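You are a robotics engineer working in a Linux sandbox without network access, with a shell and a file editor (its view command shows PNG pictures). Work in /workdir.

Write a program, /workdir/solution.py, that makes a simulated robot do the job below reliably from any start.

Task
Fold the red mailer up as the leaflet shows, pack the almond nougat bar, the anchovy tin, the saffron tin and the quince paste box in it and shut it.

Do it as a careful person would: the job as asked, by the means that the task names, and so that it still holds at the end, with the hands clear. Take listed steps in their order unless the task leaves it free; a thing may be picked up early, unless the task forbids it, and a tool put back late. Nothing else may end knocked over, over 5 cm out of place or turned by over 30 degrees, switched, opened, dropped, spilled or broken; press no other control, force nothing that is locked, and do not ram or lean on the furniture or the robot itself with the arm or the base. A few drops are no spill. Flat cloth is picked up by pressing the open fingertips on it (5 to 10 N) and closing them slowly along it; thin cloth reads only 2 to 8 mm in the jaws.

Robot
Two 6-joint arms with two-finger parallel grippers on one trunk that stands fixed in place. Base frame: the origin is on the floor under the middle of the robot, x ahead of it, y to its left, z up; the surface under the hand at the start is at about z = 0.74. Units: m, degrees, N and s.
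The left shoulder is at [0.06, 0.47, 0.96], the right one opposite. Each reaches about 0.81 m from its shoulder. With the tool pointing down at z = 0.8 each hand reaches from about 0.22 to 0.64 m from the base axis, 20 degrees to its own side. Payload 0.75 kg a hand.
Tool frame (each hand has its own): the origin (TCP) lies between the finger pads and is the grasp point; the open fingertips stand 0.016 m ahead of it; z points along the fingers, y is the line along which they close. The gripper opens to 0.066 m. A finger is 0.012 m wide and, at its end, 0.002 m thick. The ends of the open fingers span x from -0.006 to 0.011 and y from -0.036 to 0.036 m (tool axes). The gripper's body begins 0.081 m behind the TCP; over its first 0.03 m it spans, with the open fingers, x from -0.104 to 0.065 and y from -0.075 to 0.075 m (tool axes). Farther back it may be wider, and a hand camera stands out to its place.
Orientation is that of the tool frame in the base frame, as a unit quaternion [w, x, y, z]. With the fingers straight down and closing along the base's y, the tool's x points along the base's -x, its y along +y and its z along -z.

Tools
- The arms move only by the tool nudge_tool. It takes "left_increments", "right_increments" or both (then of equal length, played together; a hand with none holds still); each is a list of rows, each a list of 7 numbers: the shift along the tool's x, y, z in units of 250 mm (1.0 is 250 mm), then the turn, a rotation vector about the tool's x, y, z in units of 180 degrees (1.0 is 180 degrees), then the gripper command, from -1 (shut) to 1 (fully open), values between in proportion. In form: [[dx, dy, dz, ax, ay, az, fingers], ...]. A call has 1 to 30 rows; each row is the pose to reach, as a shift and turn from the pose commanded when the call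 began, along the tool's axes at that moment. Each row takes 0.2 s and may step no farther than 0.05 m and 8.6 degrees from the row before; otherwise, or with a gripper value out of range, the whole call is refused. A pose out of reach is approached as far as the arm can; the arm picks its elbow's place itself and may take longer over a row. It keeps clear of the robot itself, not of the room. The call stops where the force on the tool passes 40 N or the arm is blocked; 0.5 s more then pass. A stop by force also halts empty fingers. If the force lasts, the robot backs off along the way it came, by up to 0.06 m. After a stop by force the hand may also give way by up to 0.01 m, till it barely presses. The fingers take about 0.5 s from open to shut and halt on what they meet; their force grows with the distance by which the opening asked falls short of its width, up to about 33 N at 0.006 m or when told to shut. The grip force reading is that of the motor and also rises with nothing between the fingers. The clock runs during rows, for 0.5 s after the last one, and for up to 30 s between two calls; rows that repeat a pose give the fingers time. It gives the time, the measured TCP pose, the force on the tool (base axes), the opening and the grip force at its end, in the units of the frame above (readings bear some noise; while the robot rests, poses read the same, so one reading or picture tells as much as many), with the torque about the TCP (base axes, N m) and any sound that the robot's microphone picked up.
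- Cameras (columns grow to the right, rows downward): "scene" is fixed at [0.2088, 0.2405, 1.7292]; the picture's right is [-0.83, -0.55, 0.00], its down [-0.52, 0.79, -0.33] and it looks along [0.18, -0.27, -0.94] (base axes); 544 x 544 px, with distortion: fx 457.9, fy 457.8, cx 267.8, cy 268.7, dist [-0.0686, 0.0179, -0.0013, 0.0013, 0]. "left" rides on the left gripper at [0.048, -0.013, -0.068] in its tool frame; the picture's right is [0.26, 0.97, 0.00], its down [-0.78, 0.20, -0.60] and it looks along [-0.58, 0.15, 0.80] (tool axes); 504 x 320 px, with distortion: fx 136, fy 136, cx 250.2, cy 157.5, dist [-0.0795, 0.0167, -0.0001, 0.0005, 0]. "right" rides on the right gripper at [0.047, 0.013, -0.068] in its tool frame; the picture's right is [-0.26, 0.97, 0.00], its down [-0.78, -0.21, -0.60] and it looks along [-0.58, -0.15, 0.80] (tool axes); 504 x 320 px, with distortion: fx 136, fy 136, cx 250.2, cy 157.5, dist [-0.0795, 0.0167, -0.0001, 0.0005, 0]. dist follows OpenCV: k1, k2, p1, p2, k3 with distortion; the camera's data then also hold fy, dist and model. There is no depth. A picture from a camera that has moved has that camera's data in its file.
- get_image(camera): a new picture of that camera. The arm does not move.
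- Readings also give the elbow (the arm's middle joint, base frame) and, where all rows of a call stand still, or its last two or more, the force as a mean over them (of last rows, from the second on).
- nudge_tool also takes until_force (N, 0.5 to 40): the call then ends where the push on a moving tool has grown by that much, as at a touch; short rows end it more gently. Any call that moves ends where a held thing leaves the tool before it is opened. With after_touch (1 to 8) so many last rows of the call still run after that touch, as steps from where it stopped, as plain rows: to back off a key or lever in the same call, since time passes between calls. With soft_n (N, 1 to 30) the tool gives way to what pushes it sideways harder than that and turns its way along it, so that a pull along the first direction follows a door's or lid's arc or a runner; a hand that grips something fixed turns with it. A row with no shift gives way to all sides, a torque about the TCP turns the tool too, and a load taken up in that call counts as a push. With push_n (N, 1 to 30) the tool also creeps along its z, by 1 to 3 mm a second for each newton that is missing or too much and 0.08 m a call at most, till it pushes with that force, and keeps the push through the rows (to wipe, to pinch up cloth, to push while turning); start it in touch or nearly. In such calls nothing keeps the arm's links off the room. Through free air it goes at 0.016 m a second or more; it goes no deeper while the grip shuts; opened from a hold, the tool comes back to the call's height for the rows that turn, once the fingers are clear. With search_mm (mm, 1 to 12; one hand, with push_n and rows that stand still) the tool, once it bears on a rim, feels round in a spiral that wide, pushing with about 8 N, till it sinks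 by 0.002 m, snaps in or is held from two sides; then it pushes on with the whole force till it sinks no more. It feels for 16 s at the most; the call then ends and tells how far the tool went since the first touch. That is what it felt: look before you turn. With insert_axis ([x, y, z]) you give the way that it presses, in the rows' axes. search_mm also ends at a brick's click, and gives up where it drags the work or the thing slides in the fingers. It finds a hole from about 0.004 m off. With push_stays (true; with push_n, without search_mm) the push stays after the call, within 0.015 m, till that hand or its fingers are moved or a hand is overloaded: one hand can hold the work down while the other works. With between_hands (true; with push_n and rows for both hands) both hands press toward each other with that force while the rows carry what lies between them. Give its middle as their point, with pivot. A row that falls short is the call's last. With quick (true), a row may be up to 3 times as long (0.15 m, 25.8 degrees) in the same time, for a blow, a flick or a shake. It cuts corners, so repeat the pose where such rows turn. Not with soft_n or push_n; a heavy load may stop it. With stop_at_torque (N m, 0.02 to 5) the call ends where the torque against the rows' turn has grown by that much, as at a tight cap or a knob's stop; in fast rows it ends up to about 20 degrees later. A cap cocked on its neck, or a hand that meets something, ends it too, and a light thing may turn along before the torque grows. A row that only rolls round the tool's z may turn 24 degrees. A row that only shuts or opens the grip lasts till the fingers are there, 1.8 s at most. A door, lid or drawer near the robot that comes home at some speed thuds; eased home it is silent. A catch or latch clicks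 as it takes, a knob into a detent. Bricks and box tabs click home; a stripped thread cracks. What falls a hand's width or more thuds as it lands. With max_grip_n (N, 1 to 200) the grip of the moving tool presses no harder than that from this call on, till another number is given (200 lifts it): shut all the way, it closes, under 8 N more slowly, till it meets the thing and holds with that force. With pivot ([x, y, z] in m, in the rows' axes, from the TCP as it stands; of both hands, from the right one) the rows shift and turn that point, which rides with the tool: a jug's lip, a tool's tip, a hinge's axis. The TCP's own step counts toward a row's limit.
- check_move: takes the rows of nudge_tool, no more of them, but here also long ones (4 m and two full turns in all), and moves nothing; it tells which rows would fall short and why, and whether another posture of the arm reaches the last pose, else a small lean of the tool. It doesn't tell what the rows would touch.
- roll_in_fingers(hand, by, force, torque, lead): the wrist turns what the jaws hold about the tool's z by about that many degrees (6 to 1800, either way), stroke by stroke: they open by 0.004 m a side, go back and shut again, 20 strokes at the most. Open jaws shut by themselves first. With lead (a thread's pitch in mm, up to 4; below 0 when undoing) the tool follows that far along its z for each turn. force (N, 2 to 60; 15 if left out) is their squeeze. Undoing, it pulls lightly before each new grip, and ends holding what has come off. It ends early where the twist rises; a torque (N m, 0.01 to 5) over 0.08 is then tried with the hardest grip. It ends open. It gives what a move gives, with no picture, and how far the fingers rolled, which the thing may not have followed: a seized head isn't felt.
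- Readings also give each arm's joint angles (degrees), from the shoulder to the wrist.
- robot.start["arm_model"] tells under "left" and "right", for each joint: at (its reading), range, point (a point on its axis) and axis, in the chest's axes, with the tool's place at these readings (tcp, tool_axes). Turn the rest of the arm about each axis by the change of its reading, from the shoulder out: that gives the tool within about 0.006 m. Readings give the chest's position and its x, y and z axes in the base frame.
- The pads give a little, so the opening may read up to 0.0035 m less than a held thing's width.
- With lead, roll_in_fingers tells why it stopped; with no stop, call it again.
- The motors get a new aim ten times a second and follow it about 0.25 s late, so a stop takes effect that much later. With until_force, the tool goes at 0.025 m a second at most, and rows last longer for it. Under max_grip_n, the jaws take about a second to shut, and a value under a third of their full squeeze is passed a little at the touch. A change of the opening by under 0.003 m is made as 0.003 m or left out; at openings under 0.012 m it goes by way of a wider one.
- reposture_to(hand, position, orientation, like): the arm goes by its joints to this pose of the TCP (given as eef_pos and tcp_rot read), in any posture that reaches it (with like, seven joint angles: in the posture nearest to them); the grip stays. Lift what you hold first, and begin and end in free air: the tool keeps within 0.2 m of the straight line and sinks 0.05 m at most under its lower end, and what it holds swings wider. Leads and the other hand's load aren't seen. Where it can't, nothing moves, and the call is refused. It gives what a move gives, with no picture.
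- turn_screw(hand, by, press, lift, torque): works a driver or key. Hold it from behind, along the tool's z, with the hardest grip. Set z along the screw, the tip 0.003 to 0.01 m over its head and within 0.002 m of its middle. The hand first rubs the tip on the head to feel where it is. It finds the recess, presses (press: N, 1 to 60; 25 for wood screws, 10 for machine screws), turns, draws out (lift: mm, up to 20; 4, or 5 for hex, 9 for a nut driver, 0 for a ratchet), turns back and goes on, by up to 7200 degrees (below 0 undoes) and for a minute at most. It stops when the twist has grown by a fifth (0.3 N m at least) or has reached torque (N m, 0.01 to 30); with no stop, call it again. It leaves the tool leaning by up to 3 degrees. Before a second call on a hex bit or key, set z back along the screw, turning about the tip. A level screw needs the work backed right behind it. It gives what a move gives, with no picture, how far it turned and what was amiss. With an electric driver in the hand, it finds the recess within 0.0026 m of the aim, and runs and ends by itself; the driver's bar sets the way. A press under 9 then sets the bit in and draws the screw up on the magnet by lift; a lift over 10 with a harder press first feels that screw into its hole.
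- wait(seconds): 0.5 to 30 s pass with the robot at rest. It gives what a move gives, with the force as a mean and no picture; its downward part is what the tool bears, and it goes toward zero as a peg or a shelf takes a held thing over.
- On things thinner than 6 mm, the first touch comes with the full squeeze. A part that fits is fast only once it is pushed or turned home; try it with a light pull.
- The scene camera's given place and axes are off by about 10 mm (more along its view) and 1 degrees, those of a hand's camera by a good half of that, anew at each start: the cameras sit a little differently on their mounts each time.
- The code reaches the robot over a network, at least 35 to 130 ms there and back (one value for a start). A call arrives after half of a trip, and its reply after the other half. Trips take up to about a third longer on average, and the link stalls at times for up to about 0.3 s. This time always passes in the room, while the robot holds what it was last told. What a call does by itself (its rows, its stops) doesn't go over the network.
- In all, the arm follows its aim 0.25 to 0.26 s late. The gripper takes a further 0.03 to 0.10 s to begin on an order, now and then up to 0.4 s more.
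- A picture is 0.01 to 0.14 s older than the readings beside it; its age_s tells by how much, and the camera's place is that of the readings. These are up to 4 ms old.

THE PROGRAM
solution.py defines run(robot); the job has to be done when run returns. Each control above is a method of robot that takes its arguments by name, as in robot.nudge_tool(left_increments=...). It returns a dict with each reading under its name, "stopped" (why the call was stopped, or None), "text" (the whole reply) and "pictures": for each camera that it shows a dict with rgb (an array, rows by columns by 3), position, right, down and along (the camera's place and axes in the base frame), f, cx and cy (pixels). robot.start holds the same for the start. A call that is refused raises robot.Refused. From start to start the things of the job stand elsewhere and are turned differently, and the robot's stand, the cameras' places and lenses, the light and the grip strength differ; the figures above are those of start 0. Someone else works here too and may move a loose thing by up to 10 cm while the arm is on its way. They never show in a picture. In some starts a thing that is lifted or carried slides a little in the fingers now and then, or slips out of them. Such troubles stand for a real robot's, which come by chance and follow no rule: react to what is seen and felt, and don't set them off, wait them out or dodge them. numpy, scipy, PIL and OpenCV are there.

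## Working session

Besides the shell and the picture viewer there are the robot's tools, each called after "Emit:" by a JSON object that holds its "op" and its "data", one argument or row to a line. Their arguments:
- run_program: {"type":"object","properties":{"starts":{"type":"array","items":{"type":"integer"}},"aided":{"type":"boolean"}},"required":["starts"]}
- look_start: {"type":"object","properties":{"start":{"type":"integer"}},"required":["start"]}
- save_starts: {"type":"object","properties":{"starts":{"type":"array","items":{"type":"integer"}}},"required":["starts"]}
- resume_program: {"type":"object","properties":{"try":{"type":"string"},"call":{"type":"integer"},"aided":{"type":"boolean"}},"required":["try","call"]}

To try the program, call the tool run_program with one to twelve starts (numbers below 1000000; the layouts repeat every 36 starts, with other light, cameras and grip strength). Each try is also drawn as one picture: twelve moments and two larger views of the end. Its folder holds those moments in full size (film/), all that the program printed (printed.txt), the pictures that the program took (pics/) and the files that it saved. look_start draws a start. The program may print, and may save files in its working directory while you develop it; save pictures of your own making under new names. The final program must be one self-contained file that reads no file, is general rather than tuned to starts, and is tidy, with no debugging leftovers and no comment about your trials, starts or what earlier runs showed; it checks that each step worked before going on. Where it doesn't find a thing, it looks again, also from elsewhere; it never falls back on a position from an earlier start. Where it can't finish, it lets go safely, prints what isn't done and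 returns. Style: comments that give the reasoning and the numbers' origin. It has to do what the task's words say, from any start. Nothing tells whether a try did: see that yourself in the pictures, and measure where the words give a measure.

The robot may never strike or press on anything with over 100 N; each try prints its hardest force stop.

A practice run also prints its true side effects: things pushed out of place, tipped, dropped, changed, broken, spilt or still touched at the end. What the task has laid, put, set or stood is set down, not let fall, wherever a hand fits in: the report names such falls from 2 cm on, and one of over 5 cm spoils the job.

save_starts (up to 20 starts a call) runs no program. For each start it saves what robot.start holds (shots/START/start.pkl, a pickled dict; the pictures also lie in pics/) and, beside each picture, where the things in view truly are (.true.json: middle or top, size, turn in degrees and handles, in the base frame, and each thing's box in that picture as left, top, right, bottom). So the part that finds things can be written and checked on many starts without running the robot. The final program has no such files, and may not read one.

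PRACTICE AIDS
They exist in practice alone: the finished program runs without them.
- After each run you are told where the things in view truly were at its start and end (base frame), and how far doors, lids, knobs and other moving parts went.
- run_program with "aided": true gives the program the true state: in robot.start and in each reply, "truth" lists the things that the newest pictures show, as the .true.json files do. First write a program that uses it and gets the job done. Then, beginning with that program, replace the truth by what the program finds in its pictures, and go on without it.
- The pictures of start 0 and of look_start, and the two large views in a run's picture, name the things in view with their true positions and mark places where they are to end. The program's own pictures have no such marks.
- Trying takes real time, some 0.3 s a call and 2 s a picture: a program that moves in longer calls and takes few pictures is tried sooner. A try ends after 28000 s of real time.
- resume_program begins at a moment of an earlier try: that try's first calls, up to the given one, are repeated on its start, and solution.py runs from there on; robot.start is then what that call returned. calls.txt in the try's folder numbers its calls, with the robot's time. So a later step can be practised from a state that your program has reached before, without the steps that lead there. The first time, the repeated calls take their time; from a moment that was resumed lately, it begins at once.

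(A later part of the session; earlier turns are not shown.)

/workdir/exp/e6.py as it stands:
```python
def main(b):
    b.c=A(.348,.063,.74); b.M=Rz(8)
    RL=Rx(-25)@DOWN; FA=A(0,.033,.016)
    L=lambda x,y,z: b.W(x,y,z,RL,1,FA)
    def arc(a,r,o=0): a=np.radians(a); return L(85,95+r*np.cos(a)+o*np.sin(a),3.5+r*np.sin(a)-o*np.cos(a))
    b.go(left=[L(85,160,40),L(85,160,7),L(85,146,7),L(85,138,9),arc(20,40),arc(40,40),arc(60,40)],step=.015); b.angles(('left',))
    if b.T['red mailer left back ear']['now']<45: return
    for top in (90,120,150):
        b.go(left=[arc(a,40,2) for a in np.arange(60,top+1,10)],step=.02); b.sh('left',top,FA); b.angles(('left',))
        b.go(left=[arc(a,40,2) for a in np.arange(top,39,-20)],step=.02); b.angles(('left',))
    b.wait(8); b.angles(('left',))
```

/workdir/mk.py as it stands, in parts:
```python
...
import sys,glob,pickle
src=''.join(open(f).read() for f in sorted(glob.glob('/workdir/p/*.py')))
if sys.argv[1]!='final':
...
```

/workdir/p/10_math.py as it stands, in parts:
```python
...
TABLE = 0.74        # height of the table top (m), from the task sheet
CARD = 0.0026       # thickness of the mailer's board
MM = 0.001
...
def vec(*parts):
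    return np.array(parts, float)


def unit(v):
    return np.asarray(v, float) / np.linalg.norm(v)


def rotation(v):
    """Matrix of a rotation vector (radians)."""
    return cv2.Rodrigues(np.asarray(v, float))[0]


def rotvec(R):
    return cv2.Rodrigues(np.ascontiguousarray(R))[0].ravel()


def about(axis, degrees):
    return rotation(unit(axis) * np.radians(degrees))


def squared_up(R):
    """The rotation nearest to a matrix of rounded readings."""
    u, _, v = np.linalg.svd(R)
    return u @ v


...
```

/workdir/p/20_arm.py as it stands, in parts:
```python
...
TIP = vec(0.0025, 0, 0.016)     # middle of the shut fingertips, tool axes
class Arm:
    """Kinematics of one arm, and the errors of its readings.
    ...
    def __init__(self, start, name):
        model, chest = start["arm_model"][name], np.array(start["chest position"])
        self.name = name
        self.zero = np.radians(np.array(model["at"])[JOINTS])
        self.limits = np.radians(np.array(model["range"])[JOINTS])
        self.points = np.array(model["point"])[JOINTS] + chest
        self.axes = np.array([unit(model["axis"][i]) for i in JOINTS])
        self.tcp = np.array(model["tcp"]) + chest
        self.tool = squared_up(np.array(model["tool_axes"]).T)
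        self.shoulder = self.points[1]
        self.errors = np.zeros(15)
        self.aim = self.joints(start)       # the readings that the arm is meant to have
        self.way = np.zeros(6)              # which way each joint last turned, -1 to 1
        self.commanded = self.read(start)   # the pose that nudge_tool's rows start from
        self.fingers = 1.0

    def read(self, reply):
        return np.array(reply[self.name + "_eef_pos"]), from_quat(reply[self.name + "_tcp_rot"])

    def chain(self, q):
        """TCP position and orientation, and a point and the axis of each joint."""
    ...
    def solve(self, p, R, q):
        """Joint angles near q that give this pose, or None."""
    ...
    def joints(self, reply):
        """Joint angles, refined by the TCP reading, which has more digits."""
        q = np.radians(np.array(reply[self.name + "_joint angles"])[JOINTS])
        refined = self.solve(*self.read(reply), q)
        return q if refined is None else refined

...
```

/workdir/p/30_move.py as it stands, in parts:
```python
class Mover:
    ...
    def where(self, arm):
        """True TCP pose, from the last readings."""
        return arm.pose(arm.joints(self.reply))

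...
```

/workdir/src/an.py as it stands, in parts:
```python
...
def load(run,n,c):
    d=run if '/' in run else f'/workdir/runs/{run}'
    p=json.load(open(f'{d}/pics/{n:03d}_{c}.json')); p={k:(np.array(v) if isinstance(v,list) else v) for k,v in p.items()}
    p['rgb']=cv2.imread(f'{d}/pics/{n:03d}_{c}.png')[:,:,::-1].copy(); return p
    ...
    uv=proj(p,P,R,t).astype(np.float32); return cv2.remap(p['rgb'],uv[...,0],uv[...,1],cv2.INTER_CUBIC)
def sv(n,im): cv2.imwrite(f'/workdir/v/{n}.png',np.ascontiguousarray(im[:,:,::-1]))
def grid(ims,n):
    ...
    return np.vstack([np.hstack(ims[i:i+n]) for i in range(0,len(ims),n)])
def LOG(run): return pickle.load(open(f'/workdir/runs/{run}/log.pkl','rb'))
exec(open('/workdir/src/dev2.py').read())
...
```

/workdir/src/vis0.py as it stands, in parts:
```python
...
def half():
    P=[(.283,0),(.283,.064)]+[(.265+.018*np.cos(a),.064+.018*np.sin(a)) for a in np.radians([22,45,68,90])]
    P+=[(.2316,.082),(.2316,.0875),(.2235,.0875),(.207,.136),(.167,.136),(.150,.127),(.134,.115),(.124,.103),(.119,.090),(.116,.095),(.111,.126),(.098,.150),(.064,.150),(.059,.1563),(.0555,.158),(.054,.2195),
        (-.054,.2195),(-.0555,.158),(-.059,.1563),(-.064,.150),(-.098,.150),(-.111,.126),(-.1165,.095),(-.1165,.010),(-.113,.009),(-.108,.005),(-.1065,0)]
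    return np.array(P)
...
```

View /workdir/v/a.png

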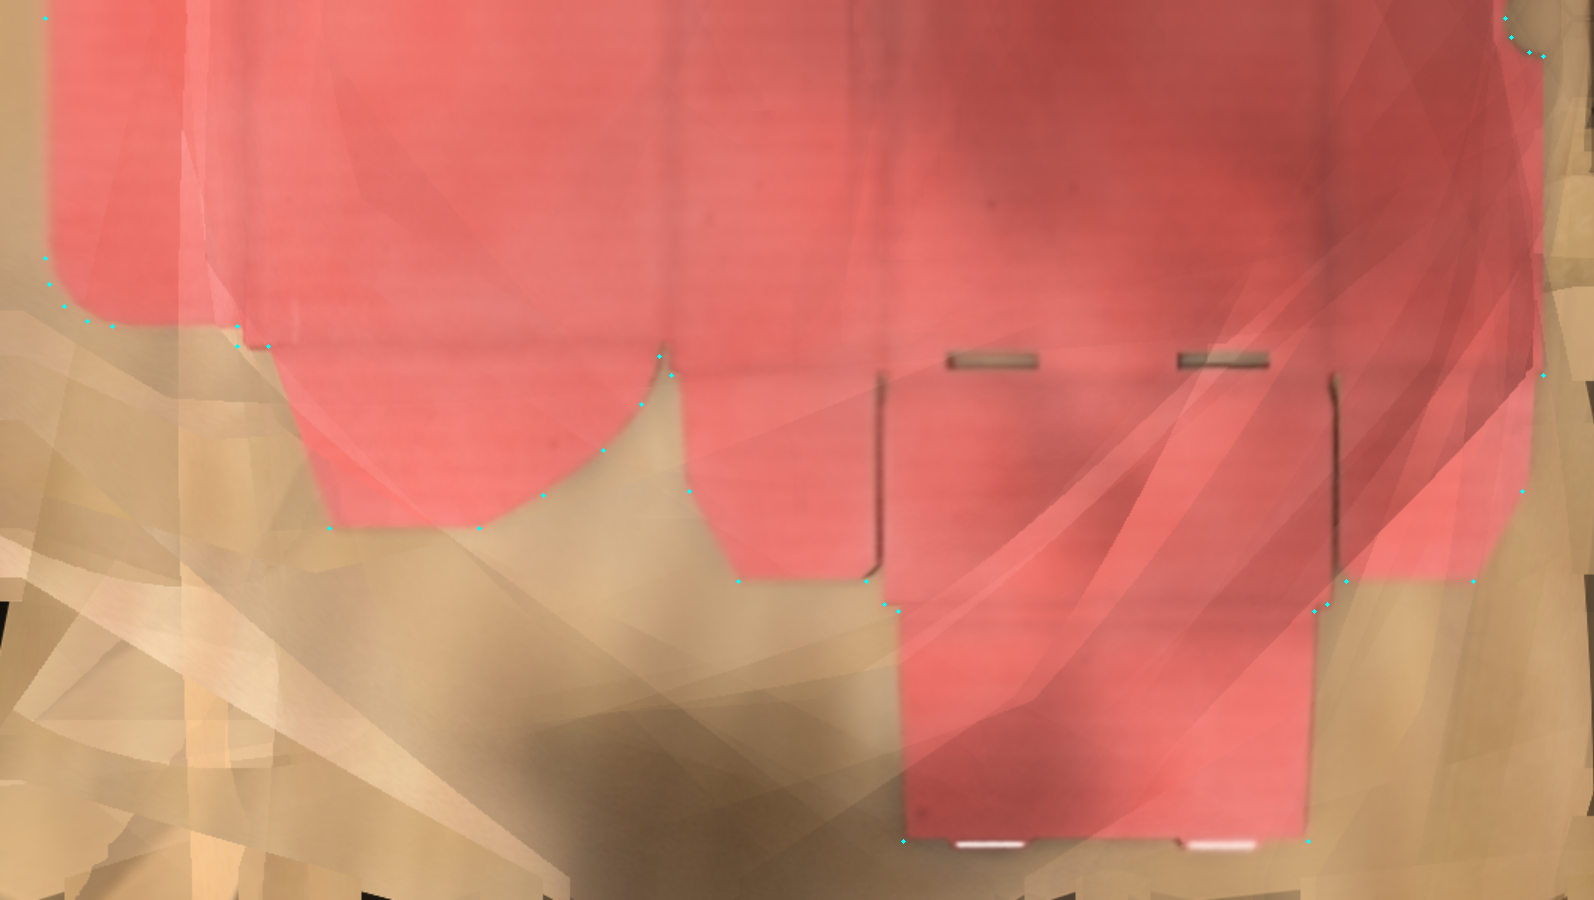

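```bash
cd /workdir && cat > p/40_mailer.py <<'E'


# ---------------------------------------------------------------- the mailer's shape
# Mailer axes: origin under the middle of its floor, x toward the lid, y left, z up.
# Outlines and creases are in mm, measured on the flat blank.

def mirrored(half):
    return half + [(x, -y) for x, y in half[::-1]]


def blank():
    """name: (parent, a point of the crease, direction from the crease into the panel, outline)"""
    panels = {
        "floor": (None, (0, 0), (1, 0), mirrored([(-59, 94.9), (-59, 98.3), (59, 98.3), (59, 94.9)])),
        "front": ("floor", (-59, 0), (-1, 0), mirrored([(-106.5, 3), (-109, 7.5), (-113, 10), (-116.2, 10.5),
                                                        (-116.2, 94.9), (-59, 94.9)])),
        "back": ("floor", (59, 0), (1, 0), mirrored([(59, 94.9), (116.2, 94.9), (117, 87.1)])),
        "lid": ("back", (117, 0), (1, 0), mirrored([(117, 87.1), (231, 87.1), (231.6, 81.7)])),
        "tuck": ("lid", (231.6, 0), (1, 0), mirrored([(231.6, 81.7), (265, 81.7), (272, 80.3), (277.5, 76.5),
                                                      (281.4, 70.6), (282.8, 63.7)])),
    }
    ear = [(61, 94.9), (61, 146), (65, 149.7), (97.8, 149.7), (111, 126), (114, 94.9)]
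    wing = [(119, 87.1), (124.5, 102.5), (135.3, 115.7), (150.5, 127), (167.4, 135.8), (207, 135.8), (223, 87.1)]
    for side, s in (("left", 1), ("right", -1)):
        for name, parent, crease, outline in (
                ("front ear", "front", 94.9, [(-x, y) for x, y in ear]),
                ("back ear", "back", 94.9, ear),
                ("wing", "lid", 87.1, wing),
                ("outer", "floor", 98.3, [(-59, 98.3), (-59, 156.3), (59, 156.3), (59, 98.3)]),
                ("rim", side + " outer", 156.3, [(-55.5, 156.3), (-55.3, 163), (55.3, 163), (55.5, 156.3)]),
                ("inner", side + " rim", 163, [(-55.3, 163), (-53.6, 218.7), (53.6, 218.7), (55.3, 163)])):
            panels[f"{side} {name}"] = parent, (0, s * crease), (0, s), [(x, s * y) for x, y in outline]
    return panels


PANELS = blank()
NAMES = list(PANELS)
GRID, GRID_ORIGIN = 0.25, vec(-125, -230)   # mm: cell and corner of the map of the blank


def panel_map():
    """Which panel (its number + 1) lies at each cell of the flat blank."""
    cells = np.zeros((1680, 1840), np.uint8)
    fill = lambda outline, value: cv2.fillPoly(
        cells, [np.round((np.array(outline) - GRID_ORIGIN)[:, ::-1] / GRID * 16).astype(np.int32)], value, shift=4)
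    for i, name in enumerate(NAMES):
        fill(PANELS[name][3], i + 1)
    for sx in (1, -1):
        for sy in (1, -1):      # the slots that the tabs click into
            fill([(sx * x, sy * y) for x, y in ((18.5, 88.9), (18.5, 93.7), (43, 93.7), (43, 88.9))], 0)
    return cells


PANEL_MAP = panel_map()


def panel_at(flat):
    cell = np.round((flat[..., :2] / MM - GRID_ORIGIN) / GRID).clip(0, vec(*PANEL_MAP.shape) - 1).astype(int)
    return PANEL_MAP[cell[..., 0], cell[..., 1]].astype(int) - 1


def edge_samples():
    """Points every 4 mm along the panels' outlines, their directions, and their panels."""
    points, directions, owners = [], [], []
    for i, name in enumerate(NAMES):
        outline = np.array([(x, y, 0) for x, y in PANELS[name][3]]) * MM
        for a, b in zip(outline, np.roll(outline, -1, 0)):
            count = int(np.linalg.norm(b - a) / (4 * MM))
            for part in (np.arange(count) + 0.5) / max(count, 1):
                point = a + (b - a) * part
                beside = panel_at(point + np.outer([1, -1], np.cross(unit(b - a), Z)) * 0.6 * MM)
                if beside.max() == i or beside.min() < 0:   # a crease is sampled once only
                    points.append(point)
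                    directions.append(unit(b - a))
                    owners.append(i)
    return np.array(points), np.array(directions), np.array(owners)


EDGE_POINTS, EDGE_DIRECTIONS, EDGE_OWNERS = edge_samples()


def carries(crease, panel):
    return panel is not None and (panel == crease or carries(crease, PANELS[panel][0]))


CARRIES = np.array([[carries(crease, panel) for crease in NAMES] for panel in NAMES])


class Mailer:
    """Where the mailer lies and how far each crease is folded (degrees, 0 is flat)."""

    def __init__(self, x, y, yaw):
        self.place = vec(x, y, yaw)
        self.folds = dict.fromkeys(NAMES[1:], 0.0)

    def copy(self, **folds):
        other = Mailer(*self.place)
        other.folds = {**self.folds, **folds}
        return other

    @property
    def axes(self):
        return about(Z, self.place[2])

    def point(self, x, y, z):
        """Base-frame position of a point given in mailer axes (mm)."""
        return vec(*self.place[:2], TABLE) + self.axes @ vec(x, y, z) * MM

    def frames(self):
        """For each panel: rotation and shift from the flat blank to the base frame, and its crease."""
        out = {"floor": (self.axes, self.point(0, 0, CARD / MM / 2), self.point(0, 0, 0), Z)}
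        for name in NAMES[1:]:
            parent, on, into, _ = PANELS[name]
            R, t = out[parent][:2]
            on, axis = vec(*on, 0) * MM, np.cross(vec(*into, 0), Z)
            turned = R @ about(axis, self.folds[name])
            out[name] = turned, t + R @ on - turned @ on, t + R @ on, R @ axis
        return [np.array(part) for part in zip(*out.values())]

    def cast(self, eye, rays):
        """What rays meet: 1 for a red face, 0 for a brown cut edge or nothing; and how far off."""
        red, depth = np.zeros(rays.shape[:-1]), np.full(rays.shape[:-1], np.inf)
        for i, (R, t) in enumerate(zip(*self.frames()[:2])):
            start, along = (eye - t) @ R, rays @ R
            slope = np.where(np.abs(along[..., 2]) < 1e-6, 1e-6, along[..., 2])
            for face, level in ((0, -1), (0, 0), (1, 1)):
                far = (level * np.sign(start[2]) * CARD / 2 - start[2]) / slope
                hit = (panel_at(start + along * far[..., None]) == i) & (far > 0) & (far < depth + face * 0.5 * MM)
                red[hit], depth[hit] = face, far[hit]
        return red, depth
E
cat > p/50_view.py <<'E'


# ---------------------------------------------------------------- seeing the mailer

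class View:
    """A picture and the pose of its camera (R: columns right, down, along; eye: its place)."""

    def __init__(self, picture):
        self.rgb = picture["rgb"]
        self.R = squared_up(np.column_stack([picture["right"], picture["down"], picture["along"]]))
        self.eye = np.array(picture["position"], float)
        self.lens = np.array([[picture["f"], 0, picture["cx"]], [0, picture["fy"], picture["cy"]], [0, 0, 1]])
        self.dist = np.array(picture["dist"], float)
        colour = cv2.GaussianBlur(self.rgb.astype(np.float32), (0, 0), 0.6) + 6
        r, g, b = np.moveaxis(colour, -1, 0)
        # Wood, greys and white have green halfway between red and blue; the board has far less.
        red = 3 * (r - 2 * g + b) / (r + g + b)
        bright = colour.max(-1)
        board = red[(red > 0.3) & (bright > 70)]
        self.red = np.clip(red / (np.median(board) if len(board) > 200 else 0.6), 0, 1)
        self.dark = (bright < 48) | ((bright < 85) & (self.red < 0.6) & (r - b < 0.25 * r))     # the grippers

    def project(self, points):
        local = (points - self.eye) @ self.R
        x, y = np.moveaxis(local[..., :2] / np.maximum(local[..., 2:], 1e-3), -1, 0)
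        k1, k2, p1, p2, _ = self.dist
        r2 = x * x + y * y
        radial = 1 + k1 * r2 + k2 * r2 * r2
        bent = np.stack([x * radial + 2 * p1 * x * y + p2 * (r2 + 2 * x * x),
                         y * radial + 2 * p2 * x * y + p1 * (r2 + 2 * y * y)], -1)
        return bent * self.lens.diagonal()[:2] + self.lens[:2, 2]

    def rays(self, pixels):
        flat = cv2.undistortPointsIter(pixels.reshape(-1, 1, 2).astype(float), self.lens, self.dist, None, None,
                                       (cv2.TERM_CRITERIA_COUNT, 12, 0)).reshape(pixels.shape)
        rays = np.concatenate([flat, np.ones_like(flat[..., :1])], -1) @ self.R.T
        return rays / np.linalg.norm(rays, axis=-1, keepdims=True)

    def inside(self, pixels, margin=0):
        return ((pixels >= margin) & (pixels <= vec(*self.red.shape[::-1]) - 1 - margin)).all(-1)

    def sample(self, image, pixels):
        return ndimage.map_coordinates(image.astype(np.float32), [pixels[..., 1], pixels[..., 0]], order=1, mode="nearest")

    def shift(self, twist):
        self.eye, self.R = self.eye + twist[:3], rotation(twist[3:]) @ self.R

    def match(self, mailer, reach):
        """Look for the mailer's edges up to `reach` pixels from where the model has them.

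        Across each edge the model's profile of redness is slid along the picture's. Gives, for
        the edges that should show, their panel, whether they were found, by how many pixels
        they are off, their place, and how their picture moves as that place does."""
        turns, shifts = mailer.frames()[:2]
        points = np.einsum("nij,nj->ni", turns[EDGE_OWNERS], EDGE_POINTS) + shifts[EDGE_OWNERS]
        pixels = self.project(points)
        keep = self.inside(pixels, 4) & ((points - self.eye) @ self.R[:, 2] > 0.02)
        points, pixels, owners = points[keep], pixels[keep], EDGE_OWNERS[keep]
        if not keep.any():
            return owners, np.zeros(0, bool), np.zeros(0), points, points
        moves = np.stack([self.project(points + axis * 1e-4) - pixels for axis in (X, Y, Z)], -1) / 1e-4
        along = np.einsum("nij,njk,nk->ni", moves, turns[owners], EDGE_DIRECTIONS[keep])
        across = along[:, ::-1] * vec(1, -1) / (np.linalg.norm(along, axis=1, keepdims=True) + 1e-9)
        line = lambda half: pixels[:, None] + across[:, None] * np.arange(-half, half + 0.01, 0.25)[:, None]
        red, depth = mailer.cast(self.eye, self.rays(line(4.5)))
        open_view = depth[:, 16:21].max(1) > np.linalg.norm(points - self.eye, axis=1) - 6 * MM
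        profile = ndimage.gaussian_filter1d(red, 3.6, axis=1, mode="nearest")
        slide = lambda image: np.lib.stride_tricks.sliding_window_view(self.sample(image, line(4.5 + reach)), 37, axis=1)
        cost = ((slide(self.red) - profile[:, None]) ** 2).mean(-1) / (profile.var(1, keepdims=True) + 0.004)
        offsets = np.linspace(-reach, reach, cost.shape[1])
        hidden = slide(self.dark).mean(-1) > 0.12
        best = (cost + hidden * 9 + 0.15 * (offsets / reach) ** 2).argmin(1).clip(1, len(offsets) - 2)
        before, least, after = (cost[np.arange(len(best)), best + i] for i in (-1, 0, 1))
        off = offsets[best] + (0.125 * (before - after) / np.maximum(before - 2 * least + after, 1e-6)).clip(-0.25, 0.25)
        found = (least < 0.55) & (least <= np.minimum(before, after) + 0.01) & ~hidden[np.arange(len(best)), best]
        shows = open_view & (np.ptp(profile, axis=1) > 0.45) & (found | ~hidden[:, len(offsets) // 2])
        return [part[shows] for part in (owners, found, off, points, np.einsum("ni,nij->nj", across, moves))]


def fit(mailer, views, place_spread, fold_spreads, reaches=(8, 5, 3, 2)):
    """Move the model and the cameras so that its edges meet those in the pictures.

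    place_spread (m, m, degrees), fold_spreads (degrees by crease) and each view's `spread`
    (m, radians) say how far each may be off beforehand. Returns, by panel, how many edge
    points should show and how many were met, and the information matrix of the unknowns."""
    free = [NAMES.index(name) for name in fold_spreads]
    spreads = np.r_[place_spread, list(fold_spreads.values()), np.concatenate([np.repeat(v.spread, 3) for v in views])]
    moved = np.zeros(len(spreads))
    for reach in reaches:
        _, _, pivots, axes = mailer.frames()
        rows, misses, shown, met = [], [], np.zeros(len(NAMES)), np.zeros(len(NAMES))
        for i, view in enumerate(views):
            owners, found, off, points, gains = view.match(mailer, reach)
            np.add.at(shown, owners, 1)
            np.add.at(met, owners[found & (np.abs(off) < 1.5)], 1)
            owners, off, points, gains = owners[found], off[found], points[found], gains[found]
            J = np.zeros((len(off), len(spreads)))
            J[:, :2] = gains[:, :2]
            for column, crease in enumerate([0] + free, 2):
                J[:, column] = (np.cross(axes[crease], points - pivots[crease]) * gains).sum(1) \
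                    * CARRIES[owners, crease] * np.pi / 180
            first = 3 + len(free) + 6 * i
            J[:, first:first + 6] = -np.c_[gains, np.cross(points - view.eye, gains)]
            rows.append(J * spreads)
            misses.append(off)
        J, miss, step = np.vstack(rows), np.concatenate(misses), np.zeros(len(spreads))
        for scale in np.geomspace(reach, max(0.5, reach / 6), 8):
            # Neighbouring points err together, so each counts as no better than a pixel.
            weights = 1 / (1 + ((miss - J @ step) / scale) ** 2) ** 2 / max(1, reach / 3) ** 2
            information = J.T @ (J * weights[:, None]) + np.eye(len(spreads))
            step = np.linalg.solve(information, J.T @ (miss * weights) - moved)
        moved += step
        step = step * spreads
        mailer.place += step[:3]
        for name, change in zip(fold_spreads, step[3:]):
            mailer.folds[name] += change
        for view, twist in zip(views, step[3 + len(free):].reshape(-1, 6)):
            view.shift(twist)
    return dict(zip(NAMES, shown)), dict(zip(NAMES, met)), information / np.outer(spreads + 1e-12, spreads + 1e-12)
E
cat > src/a2.py <<'E'
import glob,pickle,os,sys,time,json
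exec(''.join(open(f).read() for f in sorted(glob.glob('/workdir/p/*.py'))))
np.set_printoptions(precision=2, suppress=True, linewidth=170)
def LOG(run):
    if run=='.': run=sorted(os.listdir('/workdir/runs'))[-1]
    return pickle.load(open(f'/workdir/runs/{run}/log.pkl','rb'))
def sv(n,im): cv2.imwrite(f'/workdir/v/{n}.png',np.ascontiguousarray(im[:,:,::-1]))
def grid(ims,n):
    h=max(i.shape[0] for i in ims); w=max(i.shape[1] for i in ims)
    ims=[np.pad(i,((0,h-i.shape[0]),(0,w-i.shape[1]),(0,0))) for i in ims]
    while len(ims)%n: ims.append(ims[0]*0)
    return np.vstack([np.hstack(ims[i:i+n]) for i in range(0,len(ims),n)])
def overlay(v,m,k=1.5,txt=''):
    im=cv2.resize(v.rgb,None,fx=k,fy=k,interpolation=cv2.INTER_CUBIC)
    o,f,off,P,g=v.match(m,2)
    for u,ok in zip(v.project(P),f&(abs(off)<1.5)): cv2.circle(im,tuple(((u+.5)*k-.5).round().astype(int)),1,(0,255,0) if ok else (0,0,255),-1)
    cv2.putText(im,txt,(4,16),0,.55,(255,255,0),2); return im
E
cat > /tmp/t.py <<'E'
exec(open('/workdir/src/a2.py').read())
out={};ims=[]
for s in (5,0,6,13,24,12):
    L=LOG(f'013_start{s}'); m0=L[0]['T']['red mailer']; rows=[]; t0=time.time()
    for i,e in enumerate(L[:57]):
        for c,p in e['pics'].items():
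            if i==0 and c!='scene': continue
            v=View(p); R0,e0=v.R.copy(),v.eye.copy(); v.spread=(.02,.06); m=Mailer(*m0['centre'][:2],m0['yaw']+90)
            sh,met,I=fit(m,[v],(1e-9,)*3,{},(20,14,9,5,3,2,2))
            r=[x['r'] for x in L[:i+1] if 'left_eef_pos' in x['r']][-1]
            rows.append(dict(c=c,r=r,R0=R0,e0=e0,R=v.R,e=v.eye,I=I[3:,3:],sh=sum(sh.values()),met=sum(met.values())))
            if s==13 and i in(4,12,34,44) or (s==24 and i in (0,40)): ims.append(overlay(v,m,1.4 if c!='scene' else .85))
    print(s,round(time.time()-t0),[(int(r['met']),int(r['sh'])) for r in rows]); out[s]=(L[0]['r'],m0,rows)
pickle.dump(out,open('/tmp/cal.pkl','wb')); sv('a',grid(ims,2))
E
python3 /tmp/t.py
```

```text
5 13 [(330, 403), (370, 412), (270, 338), (277, 309), (182, 209), (233, 285), (275, 357), (310, 321), (178, 232), (364, 392), (277, 329), (305, 349), (215, 301), (360, 371), (290, 359), (212, 269), (351, 408), (346, 400), (269, 291), (292, 345), (161, 200), (282, 328), (336, 353), (286, 362), (266, 385)]
0 13 [(297, 420), (385, 464), (219, 346), (246, 313), (208, 265), (229, 362), (262, 368), (296, 379), (196, 280), (362, 421), (253, 360), (286, 392), (210, 357), (357, 393), (318, 375), (211, 254), (367, 420), (344, 428), (288, 329), (246, 347), (154, 219), (270, 335), (316, 368), (297, 355), (283, 396)]
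6 12 [(295, 394), (321, 400), (200, 229), (239, 275), (188, 263), (265, 367), (229, 323), (300, 325), (218, 305), (364, 411), (199, 266), (263, 361), (221, 325), (340, 371), (265, 331), (205, 262), (318, 383), (343, 368), (306, 324), (264, 327), (190, 229), (263, 303), (305, 341), (264, 326), (313, 401)]
13 12 [(378, 417), (395, 444), (236, 270), (311, 335), (216, 273), (267, 339), (228, 321), (318, 330), (210, 265), (373, 399), (274, 364), (305, 374), (229, 333), (348, 364), (319, 366), (198, 248), (367, 417), (353, 384), (257, 271), (248, 319), (177, 207), (294, 336), (315, 330), (263, 340), (276, 359)]
24 13 [(323, 388), (270, 340), (154, 180), (197, 206), (182, 207), (233, 303), (222, 300), (254, 315), (172, 207), (328, 380), (210, 276), (224, 315), (231, 274), (278, 330), (273, 336), (214, 249), (322, 379), (275, 336), (287, 315), (246, 303), (195, 227), (259, 282), (237, 314), (251, 312), (258, 329)]
12 13 [(197, 381), (322, 375), (201, 231), (179, 245), (167, 218), (204, 279), (203, 292), (219, 374), (132, 188), (283, 371), (200, 272), (269, 354), (182, 300), (269, 316), (244, 343), (213, 262), (322, 369), (266, 361), (282, 306), (209, 261), (164, 199), (247, 268), (266, 329), (248, 299), (240, 335)]
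```

View /workdir/v/a.png

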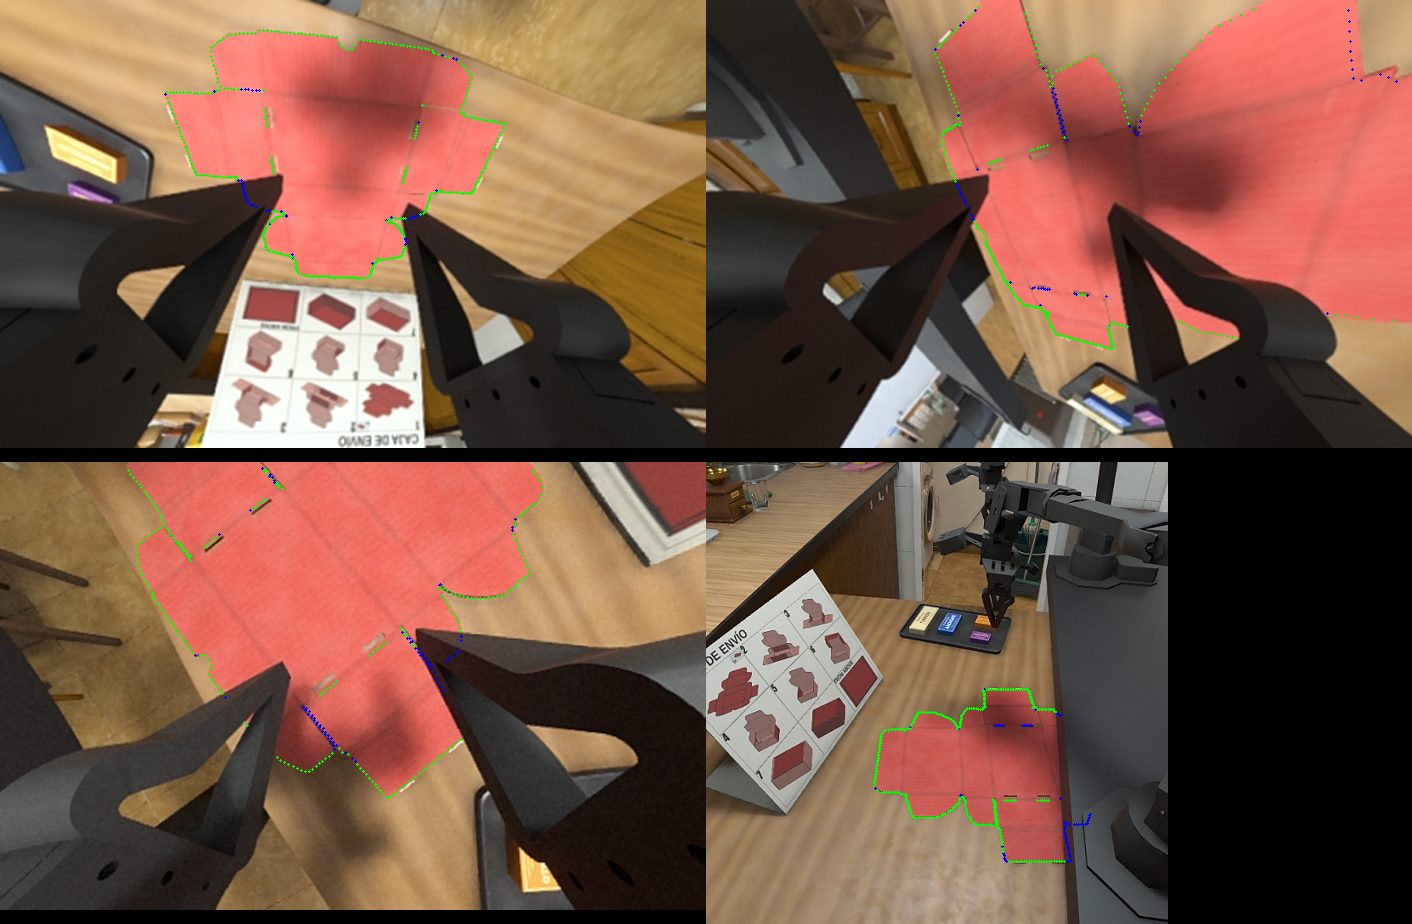

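```bash
cd /workdir && cat > /tmp/t2.py <<'E'
exec(open('/workdir/src/a2.py').read())
from scipy.optimize import least_squares
D=pickle.load(open('/tmp/cal.pkl','rb'))
def prep(s):
    st,m0,rows=D[s]; L=LOG(f'013_start{s}'); ways=[e['cm'] for e in L if 'cm' in e]; ways=ways[:12]+ways[13:25]
    arms={h:Arm(st,h) for h in('left','right')}; R=[]
    for r,w in zip([r for r in rows if r['c']!='scene'],ways):
        a=arms[r['c']]; q=a.joints(r['r']); p,Rt=a.read(r['r'])
        C=np.linalg.inv(r['I'])+np.diag([.0005**2]*3+[.0015**2]*3)
        R.append(dict(h=r['c'],q=q,mt=Rt.T@(r['e0']-p),mR=Rt.T@r['R0'],e=r['e'],R=r['R'],W=np.linalg.cholesky(np.linalg.inv(C)).T,way=w[2],qc=w[1],r=r['r']))
    return arms,R,vec(*m0['centre'][:2],TABLE)
def levers(a,q):
    p,R,P,A=a.chain(q); lv=lambda i,c:-np.cross(A[i],c-P[i])[2]; g=p-R[:,2]*.12; fa=(P[2]+P[4])/2; ua=(P[1]+P[2])/2
    M=[(ua,.8,1),(fa,1.1,2),(g,1.0,4)]
    return np.array([sum(m*lv(i,c) for c,m,k in M if k>=i or (k==4)) for i in range(6)])*9.81
def solve(s,model,pri=1.,sub=None):
    arms,R,c=PP[s]
    for r in R:
        if 'tau' not in r: r['tau']=levers(arms[r['h']],r['q'])
    sig=[.03]*6+[.008]*3+[.012]*3
    for k in model: sig+={'sag':[.01,.01,.03,.03],'back':[.003]*6,'gain':[.01]*6,'base':[.003]*3+[.005]*2,'sgn':[.005]*3,'gsag':[]}[k]
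    sig=np.array(sig); n=len(sig)
    def pose(r,e):
        a=arms[r['h']]; d=e[:6].copy(); i=12; B=np.zeros(5)
        for k in model:
            if k=='sag': d[1:5]+=e[i:i+4]*r['tau'][1:5]; i+=4
            if k=='gsag': d[1:5]+=GS*r['tau'][1:5]
            if k=='back': d+=e[i:i+6]*r['way']; i+=6
            if k=='gain': d+=e[i:i+6]*(r['q']-vec(.9,.3,1.7,0,.8,0)); i+=6
            if k=='sgn': d[3:]+=e[i:i+3]*np.tanh(r['tau'][[3,4,5]]/.1); i+=3
            if k=='base': B=e[i:i+5]; i+=5
        p,Rt=a.chain(r['q']+d)[:2]; Q=rotation(vec(B[3],B[4],0)); p=a.points[0]+Q@(p-a.points[0])+B[:3]; return p,Q@Rt
    def res(x,full=False):
        out=[];tips=[]; Q=rotation(vec(0,0,x[2])); 
        for j,r in enumerate(R):
            e=x[3:3+n] if r['h']=='left' else x[3+n:]
            p,Rt=pose(r,e); eye=p+Rt@(r['mt']+e[6:9]); Rc=Rt@rotation(e[9:12])@r['mR']
            em=c+Q@(r['e']-c)+vec(x[0],x[1],0); Rm=Q@r['R']; d=np.r_[eye-em,rotvec(Rc@Rm.T)]
            if sub is None or j%12 in sub: out.append(r['W']@d)
            tips.append(np.r_[d[:3]+np.cross(d[3:],p-eye),d[3:]])
        if full: return np.array(tips),np.concatenate(out)
        return np.r_[np.concatenate(out),x[:2]/.0005*pri,x[2]/.005*pri,x[3:]/np.r_[sig,sig]]
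    x=least_squares(res,np.zeros(3+2*n),method='lm',max_nfev=6*(2*n+4),diff_step=None).x
    return x,*res(x,True),n,pose
PP={s:prep(s) for s in D}
if __name__=='__main__':
  for model in ([],['sag'],['sag','back'],['sag','gain'],['sag','base']):
    print(model)
    for s in D:
        x,t,w,n,_=solve(s,model)
        if len(model)==1:
            for o in (3,3+n): e=x[o:o+n]; print('  ',s,np.degrees(e[:6]),e[6:9]*1e3,np.degrees(e[9:12]),np.degrees(e[12:]))
        elif len(model)==2 and s in(5,0): print('  ',s,np.degrees(x[19:3+n]),np.degrees(x[19+n:]))
        print('   chi',s,round((w**2).mean(),2),'tip rms',(t[:,:3].std(0)*1e3),'rot',np.degrees(t[:,3:].std(0)))
E
python3 /tmp/t2.py
```

```text
[]
   chi 5 0.91 tip rms [0.75 0.65 0.61] rot [0.12 0.15 0.13]
   chi 0 1.62 tip rms [0.83 0.98 0.62] rot [0.17 0.21 0.17]
   chi 6 2.07 tip rms [1.13 0.96 0.73] rot [0.21 0.2  0.2 ]
   chi 13 1.26 tip rms [0.85 0.84 0.69] rot [0.16 0.18 0.13]
   chi 24 1.21 tip rms [0.54 0.8  0.78] rot [0.14 0.16 0.14]
   chi 12 0.75 tip rms [0.64 0.78 0.86] rot [0.16 0.21 0.08]
['sag']
   5 [ 0.89 -0.75  0.31 -0.99 -0.73  0.3 ] [ 9.    2.18 -5.95] [ 0.2  -0.18 -0.06] [ 0.04 -0.    0.2   0.08]
   5 [ 0.79  1.42 -1.1  -2.74  1.39 -0.38] [-6.18 -5.79  7.92] [ 0.01 -0.62 -0.05] [-0.06  0.03 -0.1  -0.19]
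   chi 5 0.85 tip rms [0.76 0.62 0.55] rot [0.12 0.16 0.12]
   0 [ 1.44 -1.35  0.92 -2.24 -2.44  0.47] [5.44 1.56 4.76] [-0.02  0.81 -0.12] [ 0.07 -0.02  0.34  0.54]
   0 [-1.13  0.11  0.09  2.98  0.15 -1.37] [-5.07 -0.52  6.26] [ 0.29 -0.45 -0.19] [-0.01 -0.03 -0.12 -0.34]
   chi 0 1.49 tip rms [0.87 0.98 0.52] rot [0.15 0.19 0.17]
   6 [ 0.69  0.1   0.2  -3.09 -0.2   1.26] [ 0.21  3.6  -2.86] [-0.07 -0.25 -0.14] [-0.03 -0.05 -0.92  0.36]
   6 [ 0.45  0.41 -0.65  0.68 -2.51  2.11] [-12.78   2.09   0.04] [-0.65 -0.36  0.32] [-0.02  0.14 -0.28 -0.45]
   chi 6 1.82 tip rms [1.11 0.99 0.73] rot [0.2  0.17 0.2 ]
   13 [ 0.55 -0.    0.03 -0.41 -0.05 -4.53] [ 3.19  2.21 -1.8 ] [-0.46  0.25  0.75] [-0.01 -0.04 -0.1   0.05]
   13 [-0.07  1.22 -1.43 -1.37  1.12  6.07] [-3.39  2.41  0.68] [0.59 0.66 0.96] [-0.03  0.11 -0.09  0.17]
   chi 13 1.22 tip rms [0.85 0.82 0.61] rot [0.17 0.18 0.13]
   24 [ 1.44 -0.04  0.23 -4.76 -0.35  2.28] [ 7.4   0.01 -6.94] [ 0.14 -0.25 -0.38] [ 0.01  0.01 -0.4   0.21]
   24 [-0.69  0.47 -0.47  2.2  -0.69  0.7 ] [-2.    3.14  2.33] [-0.3  -0.13  0.11] [-0.01  0.11 -0.79 -0.4 ]
   chi 24 1.07 tip rms [0.56 0.72 0.76] rot [0.13 0.14 0.15]
   12 [ 0.14 -0.8   0.73 -0.57 -0.37  0.05] [-2.63  0.33  2.54] [0.26 0.32 0.  ] [ 0.03 -0.03  0.09  0.25]
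   12 [-1.14  0.66 -0.55  1.91  0.75 -0.91] [-2.92 -1.99 -0.56] [ 0.22 -0.57 -0.13] [-0.02  0.04 -0.52 -0.16]
   chi 12 0.69 tip rms [0.62 0.75 0.85] rot [0.15 0.2  0.09]
['sag', 'back']
   5 [ 0.04 -0.02 -0.04 -0.06 -0.01  0.01] [-0.02 -0.02 -0.03  0.06 -0.02  0.06]
   chi 5 0.76 tip rms [0.78 0.56 0.51] rot [0.12 0.15 0.11]
   0 [ 0.04  0.01  0.03 -0.19 -0.01  0.07] [-0.03 -0.   -0.04  0.07 -0.04 -0.03]
   chi 0 1.28 tip rms [0.92 0.88 0.48] rot [0.14 0.17 0.14]
   chi 6 1.57 tip rms [1.03 1.05 0.73] rot [0.19 0.16 0.2 ]
   chi 13 1.06 tip rms [0.82 0.8  0.61] rot [0.16 0.17 0.11]
   chi 24 0.95 tip rms [0.54 0.66 0.78] rot [0.12 0.14 0.13]
   chi 12 0.66 tip rms [0.65 0.67 0.83] rot [0.16 0.2  0.09]
['sag', 'gain']
   5 [ 0.05  0.21 -0.08 -0.03  0.3  -0.02] [-0.42 -0.2  -0.27  0.15 -0.24  0.06]
   chi 5 0.71 tip rms [0.72 0.49 0.45] rot [0.11 0.16 0.12]
   0 [ 0.22  0.48 -0.24  0.53  0.07 -0.04] [-0.83  0.23 -0.2   0.32 -0.21  0.05]
   chi 0 1.21 tip rms [0.8  0.77 0.43] rot [0.16 0.17 0.16]
   chi 6 1.67 tip rms [1.1  1.01 0.66] rot [0.19 0.17 0.21]
   chi 13 1.05 tip rms [0.8  0.71 0.58] rot [0.17 0.18 0.13]
   chi 24 0.99 tip rms [0.58 0.63 0.71] rot [0.13 0.14 0.15]
   chi 12 0.57 tip rms [0.67 0.55 0.68] rot [0.14 0.19 0.1 ]
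['sag', 'base']
   5 [-0.25 -0.01 -0.1  -0.02  0.26] [ 0.27  0.17 -0.13 -0.22  0.03]
   chi 5 0.61 tip rms [0.6  0.52 0.39] rot [0.11 0.14 0.12]
   0 [-0.39  0.04  0.01 -0.12 -0.03] [-0.    0.01 -0.26  0.03 -0.14]
   chi 0 1.13 tip rms [0.77 0.85 0.38] rot [0.14 0.17 0.16]
   chi 6 1.06 tip rms [0.97 0.86 0.59] rot [0.17 0.15 0.16]
   chi 13 0.62 tip rms [0.55 0.56 0.35] rot [0.1  0.15 0.1 ]
   chi 24 0.56 tip rms [0.45 0.59 0.69] rot [0.13 0.1  0.12]
   chi 12 0.47 tip rms [0.53 0.67 0.74] rot [0.16 0.18 0.07]
```

```bash
cd /workdir && cat > /tmp/t3.py <<'E'
__name__='x'
exec(open('/tmp/t2.py').read())
ims=[]
for s in D:
    x,t,w,n,pose=solve(s,['base']); arms,R,c=PP[s]; L=LOG(f'013_start{s}')
    x2,t2,_,_,_=solve(s,['base'],pri=.05,sub=(0,1,2,4,6,7,11))
    print(s,'blank shift',x2[:2]*1e3,np.degrees(x2[2]).round(2),'7 pics: tip rms',t2[:,:3].std(0)*1e3,'mount diff',(x2-x)[9:12]*1e3,(x2-x)[9+n:12+n]*1e3)
    for h,o in(('left',3),('right',3+n)):
        e=x[o:o+n]; a=arms[h]; r0=[r for r in R if r['h']==h][0]
        print('   ',h,'base',e[12:15]*1e3,np.degrees(e[15:]),end=' ')
        en=[k for k in L if k.get('touch')==h][0]; q=a.joints(en['r']); p,Rt=pose(dict(h=h,q=q),e); print('touch z',((p+Rt@TIP)[2]-TABLE)*1e3,np.array(en['r'][h+'_wrist_force']))
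        P=[k['pics'][h] for k in L[1:57] if h in k['pics']]
        v=View(P[0]); v.rgb=np.mean([p['rgb'] for p in P],0).astype(np.uint8); v.eye=r0['mt']+e[6:9]; v.R=rotation(e[9:12])@r0['mR']
        pts=np.array([[xx,yy,.016] for xx in(-.0025,.0075) for yy in(-.035,-.033,.033,.035)]); u=v.project(pts)
        x0,y0=175,105; k=4; im=cv2.resize(v.rgb[y0:y0+70,x0:x0+150],None,fx=k,fy=k,interpolation=cv2.INTER_CUBIC)
        for a_ in u: cv2.circle(im,tuple(((a_-[x0,y0]+.5)*k).round().astype(int)),2,(0,255,0),-1)
        ims.append(im)
sv('a',grid(ims,2)[:,:])
E
python3 /tmp/t3.py
```

```text
5 blank shift [ 1.01 -4.27] -1.12 7 pics: tip rms [0.71 0.7  0.42] mount diff [-0.19 -0.38 -0.91] [-0.1   0.33  0.76]
    left base [-4.8   0.24 -0.65] [-0.07  0.21] touch z 3.8788939929789157 [-2.4  1.8  1. ]
    right base [ 4.4   3.32 -2.14] [-0.16  0.08] touch z 5.316309722899204 [-1.2 -1.5 -1.3]
0 blank shift [ 7.01 -1.54] -0.68 7 pics: tip rms [0.81 1.23 0.33] mount diff [-0.01 -0.15 -0.22] [0.01 0.24 1.44]
    left base [-7.06  0.75 -0.53] [-0.09 -0.01] touch z 4.325637978518371 [ 2.8 -2.4 -2.4]
    right base [-0.76 -0.22 -3.48] [ 0.14 -0.09] touch z 5.285212168648079 [ 0.4 -0.1 -1.6]
6 blank shift [2.75 4.58] 0.12 7 pics: tip rms [0.98 0.98 0.6 ] mount diff [-0.16  0.09  0.47] [ 0.29 -0.14  1.02]
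    left base [-1.08 -4.06 -1.71] [ 0.   -0.79] touch z 3.0078505549037127 [ 1.8 -1.6  3. ]
    right base [-3.57 -3.   -3.22] [0.07 0.06] touch z 18.830847656535312 [-0.2  0.7 -1.7]
13 blank shift [ 1.43 -2.72] -0.18 7 pics: tip rms [0.69 0.75 0.52] mount diff [-0.16 -0.32 -0.66] [-0.46  0.26  1.09]
    left base [-1.92 -0.72 -0.65] [-0.03 -0.1 ] touch z 3.720471742794107 [ 5.2 -3.2 -0.3]
    right base [ 0.98  3.87 -0.34] [-0.35 -0.4 ] touch z 5.8605435600439515 [-1.8 -2.9 -1.4]
24 blank shift [1.36 3.66] -0.3 7 pics: tip rms [0.53 0.8  0.7 ] mount diff [-0.07 -0.01  0.15] [-0.12  0.06  1.15]
    left base [-1.91 -3.98  0.27] [ 0.3 -0.2] touch z 3.267762456399037 [-1.5  0.5  0.6]
    right base [-0.29 -3.92 -2.69] [ 0.15 -0.4 ] touch z 4.845238633045645 [-0.6  2.4 -3.1]
12 blank shift [ 0.33 -0.84] -0.03 7 pics: tip rms [0.59 0.77 0.7 ] mount diff [-0.17 -0.15  0.78] [-0.15 -0.03  0.66]
    left base [-0.55  0.63 -0.65] [ 0.01 -0.03] touch z 3.5589216166523885 [-0.4  1.3  1.1]
    right base [ 0.81  0.68 -4.51] [ 0.01 -0.47] touch z 4.9428297178394365 [ 0.  -0.3 -1.9]
```

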